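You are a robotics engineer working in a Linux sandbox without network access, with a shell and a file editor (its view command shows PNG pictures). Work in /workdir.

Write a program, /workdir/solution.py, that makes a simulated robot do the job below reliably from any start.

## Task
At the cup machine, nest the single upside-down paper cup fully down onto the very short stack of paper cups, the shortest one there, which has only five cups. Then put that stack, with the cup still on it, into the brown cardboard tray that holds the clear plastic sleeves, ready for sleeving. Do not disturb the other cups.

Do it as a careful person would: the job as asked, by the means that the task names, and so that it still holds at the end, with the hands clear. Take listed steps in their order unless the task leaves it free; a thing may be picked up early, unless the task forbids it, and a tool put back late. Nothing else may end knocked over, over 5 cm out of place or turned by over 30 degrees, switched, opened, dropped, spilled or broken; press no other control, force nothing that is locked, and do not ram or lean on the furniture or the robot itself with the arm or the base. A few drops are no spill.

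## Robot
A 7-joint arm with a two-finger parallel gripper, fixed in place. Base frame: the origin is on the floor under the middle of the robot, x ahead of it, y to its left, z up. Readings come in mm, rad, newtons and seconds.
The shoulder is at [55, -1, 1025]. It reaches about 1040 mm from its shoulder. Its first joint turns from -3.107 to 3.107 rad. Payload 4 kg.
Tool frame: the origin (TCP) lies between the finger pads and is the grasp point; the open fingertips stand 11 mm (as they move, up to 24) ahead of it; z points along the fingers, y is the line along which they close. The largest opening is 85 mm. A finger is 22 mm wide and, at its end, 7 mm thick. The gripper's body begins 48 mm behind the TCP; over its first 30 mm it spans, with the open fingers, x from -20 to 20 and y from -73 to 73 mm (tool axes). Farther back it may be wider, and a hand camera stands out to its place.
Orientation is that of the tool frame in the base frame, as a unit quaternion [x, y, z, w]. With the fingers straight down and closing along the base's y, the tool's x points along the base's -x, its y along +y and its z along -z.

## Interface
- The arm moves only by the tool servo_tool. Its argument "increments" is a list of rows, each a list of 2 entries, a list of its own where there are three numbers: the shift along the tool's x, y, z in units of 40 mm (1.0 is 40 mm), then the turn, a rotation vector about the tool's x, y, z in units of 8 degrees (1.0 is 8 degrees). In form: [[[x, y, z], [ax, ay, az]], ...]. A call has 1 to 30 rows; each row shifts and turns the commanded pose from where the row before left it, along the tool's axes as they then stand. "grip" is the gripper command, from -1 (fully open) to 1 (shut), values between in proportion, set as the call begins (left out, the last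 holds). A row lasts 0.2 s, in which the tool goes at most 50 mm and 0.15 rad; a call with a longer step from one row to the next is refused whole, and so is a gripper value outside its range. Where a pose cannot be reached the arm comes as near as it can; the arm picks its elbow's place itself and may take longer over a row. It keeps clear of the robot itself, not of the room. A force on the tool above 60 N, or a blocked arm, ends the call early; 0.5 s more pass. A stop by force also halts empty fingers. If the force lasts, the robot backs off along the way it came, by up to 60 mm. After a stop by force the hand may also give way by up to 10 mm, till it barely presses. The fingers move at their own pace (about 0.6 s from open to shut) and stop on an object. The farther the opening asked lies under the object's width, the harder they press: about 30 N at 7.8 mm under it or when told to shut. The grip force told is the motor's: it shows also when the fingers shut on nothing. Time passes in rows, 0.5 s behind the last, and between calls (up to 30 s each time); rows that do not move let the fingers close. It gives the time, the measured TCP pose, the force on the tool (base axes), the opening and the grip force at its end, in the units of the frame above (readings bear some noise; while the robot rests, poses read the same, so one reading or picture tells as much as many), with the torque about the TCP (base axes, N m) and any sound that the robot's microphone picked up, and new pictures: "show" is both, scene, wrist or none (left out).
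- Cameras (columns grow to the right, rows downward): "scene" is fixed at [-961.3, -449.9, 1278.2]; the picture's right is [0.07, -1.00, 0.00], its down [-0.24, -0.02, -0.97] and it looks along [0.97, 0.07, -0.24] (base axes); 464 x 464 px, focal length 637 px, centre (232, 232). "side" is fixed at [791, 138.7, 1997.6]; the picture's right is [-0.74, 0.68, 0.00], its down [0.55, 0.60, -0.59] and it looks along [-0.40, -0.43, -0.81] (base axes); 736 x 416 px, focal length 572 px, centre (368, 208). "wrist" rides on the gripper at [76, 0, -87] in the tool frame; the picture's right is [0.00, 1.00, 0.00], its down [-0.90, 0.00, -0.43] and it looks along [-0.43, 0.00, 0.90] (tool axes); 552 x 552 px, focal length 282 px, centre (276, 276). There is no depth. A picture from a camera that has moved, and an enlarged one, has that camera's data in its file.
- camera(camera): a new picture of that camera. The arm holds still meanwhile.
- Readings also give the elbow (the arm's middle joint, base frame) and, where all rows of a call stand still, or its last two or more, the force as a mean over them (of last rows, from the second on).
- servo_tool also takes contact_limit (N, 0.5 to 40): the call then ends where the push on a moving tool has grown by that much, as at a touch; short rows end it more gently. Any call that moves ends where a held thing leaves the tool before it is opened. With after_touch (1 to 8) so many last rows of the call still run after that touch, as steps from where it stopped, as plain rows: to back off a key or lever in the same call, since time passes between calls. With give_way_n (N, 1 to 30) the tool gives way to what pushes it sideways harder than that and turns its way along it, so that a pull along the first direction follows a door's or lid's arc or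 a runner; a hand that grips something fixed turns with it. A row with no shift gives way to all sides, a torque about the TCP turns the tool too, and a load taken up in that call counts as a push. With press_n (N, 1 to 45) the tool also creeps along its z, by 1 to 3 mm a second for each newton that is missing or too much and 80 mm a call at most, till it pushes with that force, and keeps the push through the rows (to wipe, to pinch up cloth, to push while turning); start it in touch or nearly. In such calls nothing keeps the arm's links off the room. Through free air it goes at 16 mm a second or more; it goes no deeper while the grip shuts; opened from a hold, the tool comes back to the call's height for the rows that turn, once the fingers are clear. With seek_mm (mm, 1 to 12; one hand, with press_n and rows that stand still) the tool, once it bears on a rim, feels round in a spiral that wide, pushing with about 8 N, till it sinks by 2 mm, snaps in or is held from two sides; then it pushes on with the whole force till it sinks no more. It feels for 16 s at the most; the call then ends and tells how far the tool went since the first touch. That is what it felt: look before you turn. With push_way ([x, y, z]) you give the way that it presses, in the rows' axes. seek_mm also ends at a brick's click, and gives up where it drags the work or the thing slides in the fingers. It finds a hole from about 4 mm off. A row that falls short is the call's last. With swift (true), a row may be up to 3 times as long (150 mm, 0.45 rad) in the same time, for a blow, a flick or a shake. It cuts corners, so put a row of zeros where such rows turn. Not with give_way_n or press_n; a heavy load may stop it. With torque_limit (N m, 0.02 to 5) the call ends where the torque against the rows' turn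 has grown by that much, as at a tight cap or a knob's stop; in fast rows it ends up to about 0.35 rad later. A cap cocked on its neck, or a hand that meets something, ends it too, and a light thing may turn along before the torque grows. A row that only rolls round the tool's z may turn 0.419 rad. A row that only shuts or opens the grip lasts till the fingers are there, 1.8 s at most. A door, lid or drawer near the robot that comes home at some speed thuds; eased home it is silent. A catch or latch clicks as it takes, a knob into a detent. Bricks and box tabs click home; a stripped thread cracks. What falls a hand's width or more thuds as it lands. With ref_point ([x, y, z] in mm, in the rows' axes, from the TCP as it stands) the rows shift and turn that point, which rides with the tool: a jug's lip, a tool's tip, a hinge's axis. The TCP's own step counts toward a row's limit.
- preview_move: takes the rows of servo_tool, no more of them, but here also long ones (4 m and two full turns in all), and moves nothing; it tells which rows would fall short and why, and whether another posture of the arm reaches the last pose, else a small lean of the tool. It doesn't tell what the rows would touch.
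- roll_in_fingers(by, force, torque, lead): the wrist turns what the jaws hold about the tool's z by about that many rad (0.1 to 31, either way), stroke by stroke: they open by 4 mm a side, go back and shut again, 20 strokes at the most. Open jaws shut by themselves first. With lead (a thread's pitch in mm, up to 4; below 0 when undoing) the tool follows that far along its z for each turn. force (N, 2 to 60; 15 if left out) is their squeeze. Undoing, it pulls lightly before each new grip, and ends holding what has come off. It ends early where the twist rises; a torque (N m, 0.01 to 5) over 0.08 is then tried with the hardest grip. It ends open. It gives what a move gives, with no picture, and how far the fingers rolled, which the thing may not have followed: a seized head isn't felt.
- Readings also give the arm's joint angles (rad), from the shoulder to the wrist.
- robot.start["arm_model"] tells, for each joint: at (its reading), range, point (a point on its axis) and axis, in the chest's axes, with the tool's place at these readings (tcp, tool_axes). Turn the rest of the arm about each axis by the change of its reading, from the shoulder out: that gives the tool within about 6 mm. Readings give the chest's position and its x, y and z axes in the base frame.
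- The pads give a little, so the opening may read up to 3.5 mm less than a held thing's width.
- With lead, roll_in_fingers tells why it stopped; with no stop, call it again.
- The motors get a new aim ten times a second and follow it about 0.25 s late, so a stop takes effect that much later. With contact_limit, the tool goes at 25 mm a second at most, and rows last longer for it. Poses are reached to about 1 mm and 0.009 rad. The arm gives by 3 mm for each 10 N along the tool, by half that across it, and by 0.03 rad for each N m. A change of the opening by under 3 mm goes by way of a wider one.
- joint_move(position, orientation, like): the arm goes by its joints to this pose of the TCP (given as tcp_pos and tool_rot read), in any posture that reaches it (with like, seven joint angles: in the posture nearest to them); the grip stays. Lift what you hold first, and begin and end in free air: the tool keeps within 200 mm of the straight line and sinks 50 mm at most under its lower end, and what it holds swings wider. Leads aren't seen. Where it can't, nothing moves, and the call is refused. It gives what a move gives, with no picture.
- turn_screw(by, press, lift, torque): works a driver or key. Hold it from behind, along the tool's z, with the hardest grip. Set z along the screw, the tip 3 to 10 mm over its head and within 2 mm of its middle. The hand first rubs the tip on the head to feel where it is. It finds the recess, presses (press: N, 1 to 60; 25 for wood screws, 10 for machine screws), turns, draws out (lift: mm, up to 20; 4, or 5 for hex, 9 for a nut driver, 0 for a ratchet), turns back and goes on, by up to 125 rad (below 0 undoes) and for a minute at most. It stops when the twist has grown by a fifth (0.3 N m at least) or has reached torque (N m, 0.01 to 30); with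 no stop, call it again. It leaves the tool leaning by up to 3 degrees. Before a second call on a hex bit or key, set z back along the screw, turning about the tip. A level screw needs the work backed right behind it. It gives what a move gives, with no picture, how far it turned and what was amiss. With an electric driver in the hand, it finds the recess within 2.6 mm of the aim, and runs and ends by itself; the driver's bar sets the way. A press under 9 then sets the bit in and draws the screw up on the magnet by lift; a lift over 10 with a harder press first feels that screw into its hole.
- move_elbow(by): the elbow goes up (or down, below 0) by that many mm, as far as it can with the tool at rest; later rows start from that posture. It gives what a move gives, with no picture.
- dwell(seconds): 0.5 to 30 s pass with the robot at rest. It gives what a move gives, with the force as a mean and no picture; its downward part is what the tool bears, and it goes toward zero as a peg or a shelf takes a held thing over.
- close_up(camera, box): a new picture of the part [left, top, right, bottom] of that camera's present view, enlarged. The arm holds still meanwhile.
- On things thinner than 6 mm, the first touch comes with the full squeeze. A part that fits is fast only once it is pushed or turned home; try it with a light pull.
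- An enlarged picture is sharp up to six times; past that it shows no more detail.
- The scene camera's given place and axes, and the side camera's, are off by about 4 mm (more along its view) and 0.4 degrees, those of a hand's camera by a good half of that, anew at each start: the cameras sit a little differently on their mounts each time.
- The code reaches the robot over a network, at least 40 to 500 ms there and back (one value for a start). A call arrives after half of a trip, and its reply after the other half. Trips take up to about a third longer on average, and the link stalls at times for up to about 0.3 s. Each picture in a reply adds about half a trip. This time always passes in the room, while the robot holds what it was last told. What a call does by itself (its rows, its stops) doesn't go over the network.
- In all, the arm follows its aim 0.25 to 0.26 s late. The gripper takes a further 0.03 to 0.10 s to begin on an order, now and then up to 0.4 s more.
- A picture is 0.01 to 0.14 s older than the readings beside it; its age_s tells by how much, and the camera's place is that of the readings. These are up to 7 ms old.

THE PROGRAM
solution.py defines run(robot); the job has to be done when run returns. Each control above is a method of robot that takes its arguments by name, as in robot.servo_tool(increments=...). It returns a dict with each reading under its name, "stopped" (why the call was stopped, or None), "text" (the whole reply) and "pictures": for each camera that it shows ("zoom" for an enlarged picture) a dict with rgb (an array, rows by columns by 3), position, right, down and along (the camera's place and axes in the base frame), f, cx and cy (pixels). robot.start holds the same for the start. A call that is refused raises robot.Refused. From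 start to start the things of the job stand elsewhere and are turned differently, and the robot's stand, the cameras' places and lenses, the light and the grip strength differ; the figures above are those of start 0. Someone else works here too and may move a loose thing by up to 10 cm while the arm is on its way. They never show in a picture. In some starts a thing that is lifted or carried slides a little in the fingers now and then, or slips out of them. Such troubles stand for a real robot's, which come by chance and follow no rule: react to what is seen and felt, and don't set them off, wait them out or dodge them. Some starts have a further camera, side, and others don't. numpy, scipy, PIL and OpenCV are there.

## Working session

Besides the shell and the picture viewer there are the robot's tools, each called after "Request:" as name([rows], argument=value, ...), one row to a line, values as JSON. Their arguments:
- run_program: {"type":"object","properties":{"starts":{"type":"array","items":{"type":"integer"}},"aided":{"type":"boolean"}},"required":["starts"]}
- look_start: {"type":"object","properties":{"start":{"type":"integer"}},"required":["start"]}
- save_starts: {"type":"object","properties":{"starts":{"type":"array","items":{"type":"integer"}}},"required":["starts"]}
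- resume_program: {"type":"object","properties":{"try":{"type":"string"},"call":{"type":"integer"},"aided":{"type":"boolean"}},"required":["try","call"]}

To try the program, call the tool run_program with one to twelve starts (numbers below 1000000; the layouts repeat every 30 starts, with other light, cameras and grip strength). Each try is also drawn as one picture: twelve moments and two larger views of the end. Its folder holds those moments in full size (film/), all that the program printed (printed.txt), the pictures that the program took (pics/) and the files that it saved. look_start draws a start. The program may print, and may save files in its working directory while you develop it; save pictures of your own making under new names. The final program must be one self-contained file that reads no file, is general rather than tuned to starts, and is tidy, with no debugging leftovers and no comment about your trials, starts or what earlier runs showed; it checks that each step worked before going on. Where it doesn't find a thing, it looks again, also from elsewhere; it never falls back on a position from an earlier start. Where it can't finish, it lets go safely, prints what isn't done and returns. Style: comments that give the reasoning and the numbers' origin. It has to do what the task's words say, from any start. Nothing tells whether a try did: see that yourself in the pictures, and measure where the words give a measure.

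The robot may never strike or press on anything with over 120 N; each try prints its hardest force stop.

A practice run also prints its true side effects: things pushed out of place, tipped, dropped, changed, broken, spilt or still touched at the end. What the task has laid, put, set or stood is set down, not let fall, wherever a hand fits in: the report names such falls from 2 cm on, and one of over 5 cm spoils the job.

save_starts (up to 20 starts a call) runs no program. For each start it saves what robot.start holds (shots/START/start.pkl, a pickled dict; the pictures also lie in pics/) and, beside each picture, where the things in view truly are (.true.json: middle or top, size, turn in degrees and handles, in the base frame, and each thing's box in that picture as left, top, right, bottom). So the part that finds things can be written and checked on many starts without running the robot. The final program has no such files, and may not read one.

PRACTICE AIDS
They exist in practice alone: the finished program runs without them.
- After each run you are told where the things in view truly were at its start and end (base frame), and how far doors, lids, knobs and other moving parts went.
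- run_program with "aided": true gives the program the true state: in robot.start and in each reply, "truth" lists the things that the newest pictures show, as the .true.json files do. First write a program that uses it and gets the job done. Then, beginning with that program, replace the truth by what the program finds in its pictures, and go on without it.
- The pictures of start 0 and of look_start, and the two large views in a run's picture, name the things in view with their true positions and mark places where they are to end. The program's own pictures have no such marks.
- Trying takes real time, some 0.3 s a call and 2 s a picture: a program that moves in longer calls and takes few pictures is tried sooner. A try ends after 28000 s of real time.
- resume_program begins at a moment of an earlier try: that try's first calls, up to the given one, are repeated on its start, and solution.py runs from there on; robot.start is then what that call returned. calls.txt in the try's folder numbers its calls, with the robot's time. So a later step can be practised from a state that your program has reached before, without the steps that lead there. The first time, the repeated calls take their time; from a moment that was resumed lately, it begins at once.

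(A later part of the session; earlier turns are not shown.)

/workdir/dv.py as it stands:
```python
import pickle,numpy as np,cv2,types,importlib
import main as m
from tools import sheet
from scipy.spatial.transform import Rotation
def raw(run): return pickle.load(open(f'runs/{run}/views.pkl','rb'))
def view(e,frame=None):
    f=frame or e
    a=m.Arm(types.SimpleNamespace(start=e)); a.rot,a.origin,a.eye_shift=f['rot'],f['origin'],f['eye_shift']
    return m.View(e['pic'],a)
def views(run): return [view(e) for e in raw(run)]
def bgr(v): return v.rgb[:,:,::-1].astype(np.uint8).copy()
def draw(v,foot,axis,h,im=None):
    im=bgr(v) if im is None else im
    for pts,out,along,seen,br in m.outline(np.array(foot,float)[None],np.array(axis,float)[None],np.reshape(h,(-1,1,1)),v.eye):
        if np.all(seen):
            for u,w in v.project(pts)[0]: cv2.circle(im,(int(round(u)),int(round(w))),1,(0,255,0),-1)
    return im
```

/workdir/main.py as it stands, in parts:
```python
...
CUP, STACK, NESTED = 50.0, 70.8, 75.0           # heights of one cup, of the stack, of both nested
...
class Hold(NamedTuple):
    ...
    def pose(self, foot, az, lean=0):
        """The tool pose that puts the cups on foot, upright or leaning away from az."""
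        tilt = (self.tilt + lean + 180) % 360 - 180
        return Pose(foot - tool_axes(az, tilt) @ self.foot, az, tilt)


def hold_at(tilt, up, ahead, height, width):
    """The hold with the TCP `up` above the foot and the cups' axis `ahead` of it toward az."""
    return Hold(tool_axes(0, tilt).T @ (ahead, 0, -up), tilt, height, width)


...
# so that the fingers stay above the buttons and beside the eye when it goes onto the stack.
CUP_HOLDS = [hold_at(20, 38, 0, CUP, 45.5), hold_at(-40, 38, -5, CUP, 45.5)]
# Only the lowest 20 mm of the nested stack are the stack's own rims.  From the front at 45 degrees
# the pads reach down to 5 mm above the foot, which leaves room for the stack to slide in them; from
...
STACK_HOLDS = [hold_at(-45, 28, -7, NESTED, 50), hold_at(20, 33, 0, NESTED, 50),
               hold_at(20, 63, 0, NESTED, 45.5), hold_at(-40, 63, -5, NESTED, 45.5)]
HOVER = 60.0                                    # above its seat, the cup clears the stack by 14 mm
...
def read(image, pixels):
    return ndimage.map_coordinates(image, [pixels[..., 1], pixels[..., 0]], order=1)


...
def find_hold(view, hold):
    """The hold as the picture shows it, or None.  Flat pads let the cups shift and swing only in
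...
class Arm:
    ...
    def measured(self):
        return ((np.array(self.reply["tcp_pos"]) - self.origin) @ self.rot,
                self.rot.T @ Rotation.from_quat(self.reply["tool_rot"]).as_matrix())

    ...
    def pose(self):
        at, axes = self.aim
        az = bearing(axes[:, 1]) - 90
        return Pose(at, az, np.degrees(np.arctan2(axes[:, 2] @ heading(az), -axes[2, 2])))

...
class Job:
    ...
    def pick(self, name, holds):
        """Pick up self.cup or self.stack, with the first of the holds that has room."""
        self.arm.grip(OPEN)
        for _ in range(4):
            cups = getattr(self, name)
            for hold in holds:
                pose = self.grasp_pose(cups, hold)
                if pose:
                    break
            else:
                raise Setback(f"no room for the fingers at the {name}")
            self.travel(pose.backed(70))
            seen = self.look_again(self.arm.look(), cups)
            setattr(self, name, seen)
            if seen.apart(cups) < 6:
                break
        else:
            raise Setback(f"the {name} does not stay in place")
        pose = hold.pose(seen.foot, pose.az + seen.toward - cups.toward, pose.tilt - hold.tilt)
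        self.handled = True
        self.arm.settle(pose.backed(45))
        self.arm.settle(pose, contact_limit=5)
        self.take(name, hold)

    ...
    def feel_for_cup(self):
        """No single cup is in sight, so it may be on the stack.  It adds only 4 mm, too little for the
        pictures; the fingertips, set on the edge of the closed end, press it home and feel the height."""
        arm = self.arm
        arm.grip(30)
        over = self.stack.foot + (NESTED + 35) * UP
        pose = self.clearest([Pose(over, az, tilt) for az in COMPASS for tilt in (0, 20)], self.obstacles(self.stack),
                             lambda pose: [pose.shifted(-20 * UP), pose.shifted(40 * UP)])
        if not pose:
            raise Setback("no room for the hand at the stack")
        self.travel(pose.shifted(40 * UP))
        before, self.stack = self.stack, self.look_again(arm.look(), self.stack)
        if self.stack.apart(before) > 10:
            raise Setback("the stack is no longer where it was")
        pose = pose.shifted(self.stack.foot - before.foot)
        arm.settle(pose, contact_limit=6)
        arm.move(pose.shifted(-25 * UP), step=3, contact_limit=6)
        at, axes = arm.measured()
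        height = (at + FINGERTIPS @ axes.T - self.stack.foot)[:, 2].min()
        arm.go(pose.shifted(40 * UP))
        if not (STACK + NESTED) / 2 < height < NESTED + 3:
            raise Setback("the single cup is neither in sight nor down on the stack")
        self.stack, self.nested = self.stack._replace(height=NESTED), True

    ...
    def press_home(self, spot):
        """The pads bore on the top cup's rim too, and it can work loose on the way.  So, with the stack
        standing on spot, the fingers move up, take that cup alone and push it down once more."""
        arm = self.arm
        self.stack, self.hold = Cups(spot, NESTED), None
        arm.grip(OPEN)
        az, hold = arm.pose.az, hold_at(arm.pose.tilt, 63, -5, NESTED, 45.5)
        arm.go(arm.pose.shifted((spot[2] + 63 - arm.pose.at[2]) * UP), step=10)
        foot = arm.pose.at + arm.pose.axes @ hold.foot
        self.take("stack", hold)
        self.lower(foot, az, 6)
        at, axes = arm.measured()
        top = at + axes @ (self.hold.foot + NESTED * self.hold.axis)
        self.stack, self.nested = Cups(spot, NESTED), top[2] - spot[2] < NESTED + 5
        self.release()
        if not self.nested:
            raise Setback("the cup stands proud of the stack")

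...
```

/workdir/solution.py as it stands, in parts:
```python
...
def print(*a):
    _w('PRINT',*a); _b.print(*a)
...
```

Request:
run_program(starts=[125,19,22], aided=true)

```text
start 125: the program ran to its end; ended at 201 s after 88 calls; force stops 0; side effects: none; picture: runs/035_start125/film.png
truly, at the start (base frame, mm): paper cup stack middle [668.0, 70.0, 970.0], turned 72.0 degrees; cardboard tray middle [524.0, -392.0, 784.0], turned -90.0 degrees; top cup middle [478.0, -72.0, 876.0], turned -60.0 degrees; top cup middle [571.0, -146.0, 918.0], turned -35.0 degrees; top cup middle [491.0, -174.0, 859.0], turned 179.0 degrees; top cup middle [528.0, -103.0, 880.0], turned -90.0 degrees; top cup middle [476.0, -18.0, 872.0], turned 106.0 degrees; top cup middle [512.0, -221.0, 859.0], turned -141.0 degrees; top cup middle [627.0, -114.0, 939.0], turned 60.0 degrees; top cup middle [642.0, -259.0, 968.0], turned 164.0 degrees; paper cup stack middle [572.0, -147.0, 865.0], turned -35.0 degrees; top cup middle [579.0, -94.0, 880.0], turned 180.0 degrees; paper cup stack middle [479.0, -70.0, 823.0], turned -60.0 degrees; paper cup stack middle [490.0, -174.0, 815.0], turned 179.0 degrees; top cup middle [676.0, -96.0, 977.0], turned -123.0 degrees; paper cup stack middle [529.0, -102.0, 825.0], turned -90.0 degrees
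truly, at the end (base frame, mm): paper cup stack middle [537.0, -401.0, 797.0], turned 82.0 degrees; cardboard tray middle [524.0, -392.0, 784.0], turned -90.0 degrees; top cup middle [563.0, 390.0, 947.0], turned 130.0 degrees; paper cup stack middle [563.0, 390.0, 895.0], turned 130.0 degrees; top cup middle [510.0, 503.0, 956.0], turned -61.0 degrees; paper cup stack middle [510.0, 503.0, 903.0], turned -61.0 degrees; top cup middle [385.0, 495.0, 876.0], turned -115.0 degrees; top cup middle [476.0, -18.0, 872.0], turned 106.0 degrees; deck stop button middle [717.0, 79.0, 955.0], slid to -0.0 (shut 0.0, open 3.0); deck start button middle [717.0, 53.0, 955.0], slid to -0.0 (shut 0.0, open 3.0); top cup middle [280.0, 485.0, 876.0], turned 111.0 degrees; paper cup stack middle [563.0, 390.0, 809.0], turned 130.0 degrees; top cup middle [478.0, -72.0, 876.0], turned -60.0 degrees; counted cup stack middle [385.0, 495.0, 823.0], turned -115.0 degrees; paper cup stack middle [477.0, -16.0, 821.0], turned 106.0 degrees; counted cup stack middle [280.0, 485.0, 823.0], turned 111.0 degrees
truly, parts that move: deck start button slides from 0 (shut) to 3 (open) mm: -0 at the start, -0 to -0 on the way, -0 at the end; deck stop button slides from 0 (shut) to 3 (open) mm: -0 at the start, -0 to -0 on the way, -0 at the end; red stop button slides from 0 (shut) to 4 (open) mm: -0 at the start, -0 to -0 on the way, -0 at the end; mould carousel turns from 0 (shut) to 360 (open) degrees: 0 at the start, 0 to 0 on the way, 0 at the end
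Done: the cup is nested on the short stack, and the stack stands in the tray.

start 19: the program ran to its end; ended at 212 s after 91 calls; force stops 0; side effects: none; picture: runs/035_start19/film.png
truly, at the start (base frame, mm): paper cup stack middle [460.0, 568.0, 970.0], turned -109.0 degrees; cardboard tray middle [683.0, 129.0, 784.0], turned -45.0 degrees; top cup middle [424.0, 323.0, 876.0], turned -15.0 degrees; top cup middle [385.0, 360.0, 872.0], turned 151.0 degrees; top cup middle [543.0, 336.0, 918.0], turned 10.0 degrees; top cup middle [481.0, 336.0, 880.0], turned -45.0 degrees; top cup middle [559.0, 398.0, 939.0], turned 105.0 degrees; top cup middle [505.0, 259.0, 859.0], turned -136.0 degrees; top cup middle [581.0, 445.0, 977.0], turned -78.0 degrees; top cup middle [511.0, 379.0, 880.0], turned -135.0 degrees; paper cup stack middle [423.0, 325.0, 823.0], turned -15.0 degrees; paper cup stack middle [543.0, 336.0, 865.0], turned 10.0 degrees; paper cup stack middle [384.0, 361.0, 821.0], turned 151.0 degrees; top cup middle [553.0, 242.0, 859.0], turned -96.0 degrees; paper cup stack middle [560.0, 398.0, 886.0], turned 105.0 degrees; paper cup stack middle [481.0, 338.0, 825.0], turned -45.0 degrees
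truly, at the end (base frame, mm): paper cup stack middle [701.0, 135.0, 796.0], turned -99.0 degrees; cardboard tray middle [683.0, 129.0, 784.0], turned -45.0 degrees; top cup middle [158.0, 709.0, 947.0], turned 175.0 degrees; paper cup stack middle [158.0, 710.0, 895.0], turned 175.0 degrees; top cup middle [40.0, 752.0, 956.0], turned -16.0 degrees; paper cup stack middle [40.0, 752.0, 903.0], turned -16.0 degrees; top cup middle [-43.0, 658.0, 876.0], turned -70.0 degrees; top cup middle [385.0, 360.0, 872.0], turned 151.0 degrees; deck stop button middle [486.0, 598.0, 955.0], slid to -0.0 (shut 0.0, open 3.0); deck start button middle [505.0, 580.0, 955.0], slid to -0.0 (shut 0.0, open 3.0); top cup middle [-110.0, 576.0, 876.0], turned 156.0 degrees; paper cup stack middle [157.0, 710.0, 809.0], turned 175.0 degrees; counted cup stack middle [-43.0, 658.0, 823.0], turned -70.0 degrees; top cup middle [424.0, 323.0, 876.0], turned -15.0 degrees; paper cup stack middle [384.0, 361.0, 821.0], turned 151.0 degrees; counted cup stack middle [-110.0, 576.0, 823.0], turned 156.0 degrees
truly, parts that move: main switch turns from 0 (shut) to 90 (open) degrees: 90 at the start, 90 to 90 on the way, 90 at the end; green start button slides from 0 (shut) to 4 (open) mm: -0 at the start, -0 to -0 on the way, -0 at the end; deck stop button slides from 0 (shut) to 3 (open) mm: -0 at the start, -0 to -0 on the way, -0 at the end; deck start button slides from 0 (shut) to 3 (open) mm: -0 at the start, -0 to -0 on the way, -0 at the end; red stop button slides from 0 (shut) to 4 (open) mm: -0 at the start, -0 to -0 on the way, -0 at the end; mould carousel turns from 0 (shut) to 360 (open) degrees: 0 at the start, 0 to 0 on the way, 0 at the end
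Done: the cup is nested on the short stack, and the stack stands in the tray.

start 22: the program ran to its end; ended at 195 s after 94 calls; force stops 0; side effects: none; picture: runs/035_start22/film.png
truly, at the start (base frame, mm): paper cup stack middle [554.0, -438.0, 970.0], turned -108.0 degrees; cardboard tray middle [129.0, -683.0, 784.0], turned -135.0 degrees; top cup middle [359.0, -385.0, 872.0], turned 61.0 degrees; top cup middle [323.0, -424.0, 876.0], turned -105.0 degrees; paper cup stack middle [361.0, -384.0, 821.0], turned 61.0 degrees; top cup middle [336.0, -481.0, 880.0], turned -135.0 degrees; paper cup stack middle [325.0, -424.0, 823.0], turned -105.0 degrees; top cup middle [379.0, -511.0, 880.0], turned 135.0 degrees; top cup middle [502.0, -290.0, 775.0], turned -135.0 degrees; top cup middle [398.0, -559.0, 939.0], turned 15.0 degrees; top cup middle [336.0, -543.0, 918.0], turned -80.0 degrees; deck start button middle [580.0, -505.0, 955.0], slid to -0.0 (shut 0.0, open 3.0); top cup middle [445.0, -581.0, 977.0], turned -168.0 degrees; top cup middle [709.0, -158.0, 947.0], turned 85.0 degrees; paper cup stack middle [337.0, -481.0, 825.0], turned -135.0 degrees; paper cup stack middle [424.0, -483.0, 817.0], turned 8.0 degrees
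truly, at the end (base frame, mm): paper cup stack middle [130.0, -703.0, 797.0], turned -94.0 degrees; cardboard tray middle [128.0, -683.0, 784.0], turned -135.0 degrees; top cup middle [709.0, -158.0, 947.0], turned 85.0 degrees; paper cup stack middle [710.0, -158.0, 895.0], turned 85.0 degrees; top cup middle [752.0, -40.0, 956.0], turned -106.0 degrees; paper cup stack middle [752.0, -40.0, 903.0], turned -106.0 degrees; top cup middle [658.0, 43.0, 876.0], turned -160.0 degrees; top cup middle [359.0, -385.0, 872.0], turned 61.0 degrees; deck stop button middle [598.0, -486.0, 955.0], slid to -0.0 (shut 0.0, open 3.0); deck start button middle [580.0, -505.0, 955.0], slid to -0.0 (shut 0.0, open 3.0); top cup middle [576.0, 110.0, 876.0], turned 66.0 degrees; paper cup stack middle [710.0, -158.0, 809.0], turned 85.0 degrees; top cup middle [323.0, -424.0, 876.0], turned -105.0 degrees; counted cup stack middle [658.0, 43.0, 823.0], turned -160.0 degrees; paper cup stack middle [361.0, -384.0, 821.0], turned 61.0 degrees; counted cup stack middle [576.0, 110.0, 823.0], turned 66.0 degrees
truly, parts that move: deck start button slides from 0 (shut) to 3 (open) mm: -0 at the start, -0 to -0 on the way, -0 at the end; deck stop button slides from 0 (shut) to 3 (open) mm: -0 at the start, -0 to -0 on the way, -0 at the end; main switch turns from 0 (shut) to 90 (open) degrees: 90 at the start, 90 to 90 on the way, 90 at the end; heater switch turns from 0 (shut) to 60 (open) degrees: 0 at the start, 0 to 0 on the way, 0 at the end; green start button slides from 0 (shut) to 4 (open) mm: -0 at the start, -0 to -0 on the way, -0 at the end; mould carousel turns from 0 (shut) to 360 (open) degrees: 0 at the start, 0 to 0 on the way, 0 at the end
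Done: the cup is nested on the short stack, and the stack stands in the tray.
```

```bash
cd /workdir && for s in 125 19 22; do echo "--- $s"; awk '/== press_home/{p=1} /AFTER/{q=1} p{print} q&&/look/{exit}' runs/035_start$s/log.txt | sed 's/ q [-0-9. ]* e\[[^]]*\]//' | cut -c1-170; done; python - <<'E'
import dv,re,cv2,numpy as np,main as m
ims=[]
for s in (125,19,22):
    L=open(f'runs/035_start{s}/log.txt').read(); i=L.index('== press_home'); k=int(re.search(r'#(\d+)',L[i:]).group(1))
    v=dv.views(f'035_start{s}')[k]; ims.append(dv.bgr(v)[110:500,56:496])
cv2.imwrite('/tmp/a.png',np.hstack(ims))
E
```

```text
--- 125
== press_home [-82.3 -396.1 761.0]
   grip [-90.7 -395.6 789.4] az190 t-47 op 60.1 0.1 T 161.1   
   move [-90.8 -396.1 823.6] az190 t-47 op 60.1 0.1 T 162.6  
   grip [-90.7 -396.1 823.6] az190 t-47 op 45.5 20.6 T 163.9   
== lower [-85.4 -395.3 760.8] -169.87 6
   move [-89.7 -396.6 822.6] az190 t-47 op 45.5 20.8 T 165.1 stopped in row 3: the force on the tool changed by as much as was aske 
   look [-90.0 -396.0 823.0] az190 t-47 op 45.5 21.2 T 166.0   #17 | st [-83.0 -396.0 797.0] t1 | cup [-83.0 -396.0 811.0] t1
    fit_outline ([-37.7 0.7 49.8 -45.2],0.65) 4.5s
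== release
   grip [-90.2 -395.9 822.5] az190 t-47 op 60.5 0.0 T 171.8   
   move [-141.1 -404.8 871.0] az190 t-47 op 60.5 0.0 T 173.3  
AFTER
   look [-141.2 -405.1 870.8] az190 t-47 op 60.5 0.0 T 174.1   #18 | st [-84.0 -396.0 797.0] t1 | cup [-84.0 -396.0 812.0] t1
--- 19
== press_home [-79.2 -395.7 761.0]
   grip [-83.8 -394.8 787.9] az190 t-45 op 60.3 0.1 T 170.4   
   move [-84.2 -395.0 823.8] az190 t-45 op 60.3 0.0 T 171.8  
   grip [-84.2 -395.1 823.8] az190 t-45 op 45.7 20.6 T 173.2   
== lower [-78.6 -393.8 760.9] -169.92 6
   move [-83.2 -394.1 822.4] az190 t-46 op 46.2 20.4 T 174.4 stopped in row 3: the force on the tool changed by as much as was aske 
   look [-83.8 -394.9 822.4] az190 t-46 op 46.2 21.2 T 175.2   #18 | st [-80.7 -394.8 797.0] t2 | cup [-81.4 -395.5 812.0] t2
    fit_outline ([-32.8 1.0 59.2 -33.2],0.67) 4.4s
== release
   grip [-83.8 -395.1 822.4] az190 t-46 op 60.1 0.1 T 180.9   
   move [-135.3 -403.6 871.5] az190 t-46 op 60.1 0.0 T 182.3  
AFTER
   look [-135.4 -403.7 871.5] az190 t-46 op 60.1 0.0 T 183.1   #19 | st [-80.0 -395.5 796.0] t0 | cup [-80.0 -395.5 811.0] t0
--- 22
== press_home [-86.0 -395.8 761.0]
   grip [-92.3 -398.3 788.7] az190 t-45 op 60.3 0.0 T 159.3   
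   move [-92.3 -398.9 823.4] az190 t-45 op 60.3 0.1 T 160.7  
   grip [-93.1 -398.9 823.5] az190 t-45 op 45.4 13.8 T 161.9   
   grip [-93.3 -399.4 823.4] az190 t-45 op 45.4 27.5 T 163.1   
== lower [-87.5 -397.2 760.7] -169.97 6
   move [-91.4 -399.6 822.9] az190 t-46 op 45.4 27.3 T 164.4 stopped in row 3: the force on the tool changed by as much as was aske 
   look [-92.8 -399.6 822.7] az190 t-46 op 45.4 27.4 T 165.2   #18 | st [-82.2 -400.4 796.0] t1 | cup [-82.2 -400.4 811.0] t1
    fit_outline ([-30.5 -1.0 63.3 -31.8],0.60) 3.6s
== release
   grip [-92.8 -399.0 822.4] az190 t-46 op 60.5 0.1 T 170.1   
   move [-142.5 -406.3 873.3] az190 t-46 op 60.5 0.2 T 171.5  
AFTER
   look [-141.9 -406.2 873.0] az190 t-46 op 60.5 0.1 T 172.3   #19 | st [-82.2 -400.4 797.0] t0 | cup [-82.2 -400.4 812.0] t0
```

View /tmp/a.png

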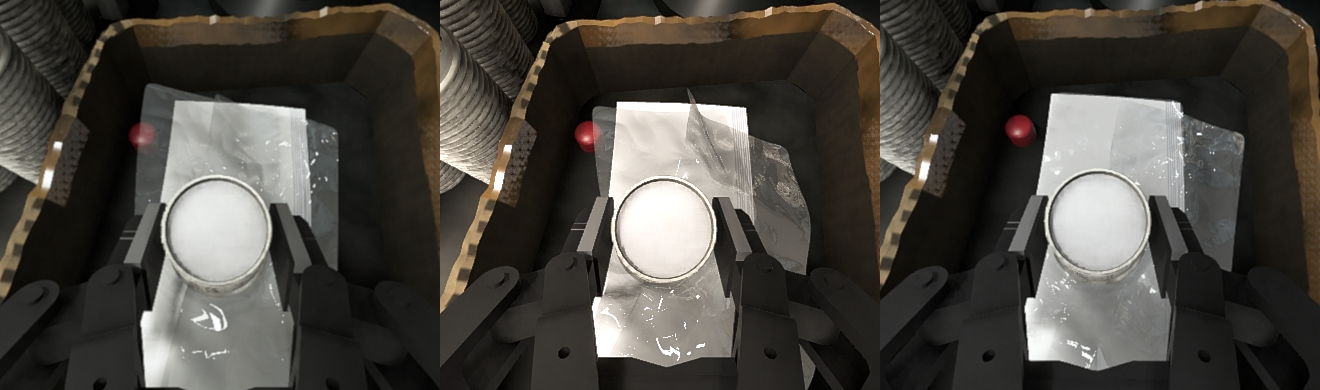

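```bash
cd /workdir && python - <<'E'
s=open('main.py').read()
def rep(a,b):
    global s
    assert s.count(a)==1,(a,s.count(a)); s=s.replace(a,b)
rep('''"""Pick up self.cup or self.stack, with the first of the holds that has room."""''',
    '''"""Go to self.cup or self.stack and take it, with the first of the holds that has room."""''')
rep('''CUP_HOLDS = [hold_at(20, 38, 0, CUP, 45.5), hold_at(-40, 38, -5, CUP, 45.5)]
''','''CUP_GRIP, CUP_WIDTH = 38.0, 45.5                # the TCP above the cup's rim, and the cup's width at the pads
TOP_GRIP = NESTED - CUP + CUP_GRIP              # the same place once it is nested, above the stack's foot
CUP_HOLDS = [hold_at(20, CUP_GRIP, 0, CUP, CUP_WIDTH), hold_at(-40, CUP_GRIP, -5, CUP, CUP_WIDTH)]
''')
rep("hold_at(20, 63, 0, NESTED, 45.5), hold_at(-40, 63, -5, NESTED, 45.5)]","hold_at(20, TOP_GRIP, 0, NESTED, CUP_WIDTH), hold_at(-40, TOP_GRIP, -5, NESTED, CUP_WIDTH)]")
rep("hold_at(arm.pose.tilt, 63, -5, NESTED, 45.5)","hold_at(arm.pose.tilt, TOP_GRIP, -5, NESTED, CUP_WIDTH)")
rep("(spot[2] + 63 - arm","(spot[2] + TOP_GRIP - arm")
rep('''        at, axes = arm.measured()
        top = at + axes @ (self.hold.foot''','''        at, axes = arm.measured()               # from this close, the picture gives the top's height to 3 mm
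        top = at + axes @ (self.hold.foot''')
open('main.py','w').write(s)
E
python - <<'E'
import dv,re,numpy as np,main as m
for s in (125,19,22):
    L=open(f'runs/035_start{s}/log.txt').read(); i=L.index('== press_home'); k=int(re.search(r'#(\d+)',L[i:]).group(1))
    v=dv.views(f'035_start{s}')[k]; h=m.find_hold(v,m.hold_at(-45,63,-5,75,45.5)); print(s,(v.tcp+v.tool@(h.foot+75*h.axis))[2]-761)
E
cp main.py solution.py; cp main.py main_v036.py; python -m pyflakes solution.py 2>&1 | head; awk 'length>120' solution.py | wc -l; diff main_v030.py solution.py
```

```text
125 75.28394415529544
19 69.83031679263138
22 74.37233122298642
python3.13: No module named pyflakes
0
205c205,207
< CUP_HOLDS = [hold_at(20, 38, 0, CUP, 45.5), hold_at(-40, 38, -5, CUP, 45.5)]
---
> CUP_GRIP, CUP_WIDTH = 38.0, 45.5                # the TCP above the cup's rim, and the cup's width at the pads
> TOP_GRIP = NESTED - CUP + CUP_GRIP              # the same place once it is nested, above the stack's foot
> CUP_HOLDS = [hold_at(20, CUP_GRIP, 0, CUP, CUP_WIDTH), hold_at(-40, CUP_GRIP, -5, CUP, CUP_WIDTH)]
211c213
<                hold_at(20, 63, 0, NESTED, 45.5), hold_at(-40, 63, -5, NESTED, 45.5)]
---
>                hold_at(20, TOP_GRIP, 0, NESTED, CUP_WIDTH), hold_at(-40, TOP_GRIP, -5, NESTED, CUP_WIDTH)]
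479c481
< FALLEN_FITS = 0.62      # from afar, the sides of the tall stacks score up to 0.6 as a fallen cup
---
> FALLEN_FITS = 0.6       # from afar, fallen cups score 0.64 or more, and chance outlines up to 0.55
816c818
<         above, standing cups can pass for fallen ones: the stack's place is ruled out, and against a
---
>         above, standing cups can pass for fallen ones: the stacks' places are ruled out, and against a
818a821,822
>         for x, y, *_ in self.others:
>             spots = spots[np.hypot(*(spots - (x, y)).T) > 2 * RIM_RADIUS]
880c884
<         """Close the fingers on self.cup or self.stack, with the first of the holds that has room."""
---
>         """Go to self.cup or self.stack and take it, with the first of the holds that has room."""
901,902c905,909
<         # The squeeze is about 4 N for each mm under the width, but grippers differ: a weak one is
<         # sent on to its limit, which it reaches 8 mm under.
---
>         self.take(name, hold)
> 
>     def take(self, name, hold):
>         """Close the fingers.  The squeeze is about 4 N for each mm under the width, but grippers differ:
>         a weak one is sent on to its limit, which it reaches 8 mm under."""
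1012c1019,1034
<         self.stack = Cups(spot, NESTED)
---
>         self.press_home(spot)
> 
>     def press_home(self, spot):
>         """The pads bore on the top cup's rim too, and it can work loose on the way.  So, with the stack
>         standing on spot, the fingers move up, take that cup alone and push it down once more."""
>         arm = self.arm
>         self.stack, self.hold = Cups(spot, NESTED), None
>         arm.grip(OPEN)
>         az, hold = arm.pose.az, hold_at(arm.pose.tilt, TOP_GRIP, -5, NESTED, CUP_WIDTH)
>         arm.go(arm.pose.shifted((spot[2] + TOP_GRIP - arm.pose.at[2]) * UP), step=10)
>         foot = arm.pose.at + arm.pose.axes @ hold.foot
>         self.take("stack", hold)
>         self.lower(foot, az, 6)
>         at, axes = arm.measured()               # from this close, the picture gives the top's height to 3 mm
>         top = at + axes @ (self.hold.foot + NESTED * self.hold.axis)
>         self.stack, self.nested = Cups(spot, NESTED), top[2] - spot[2] < NESTED + 5
1013a1036,1037
>         if not self.nested:
>             raise Setback("the cup stands proud of the stack")
```

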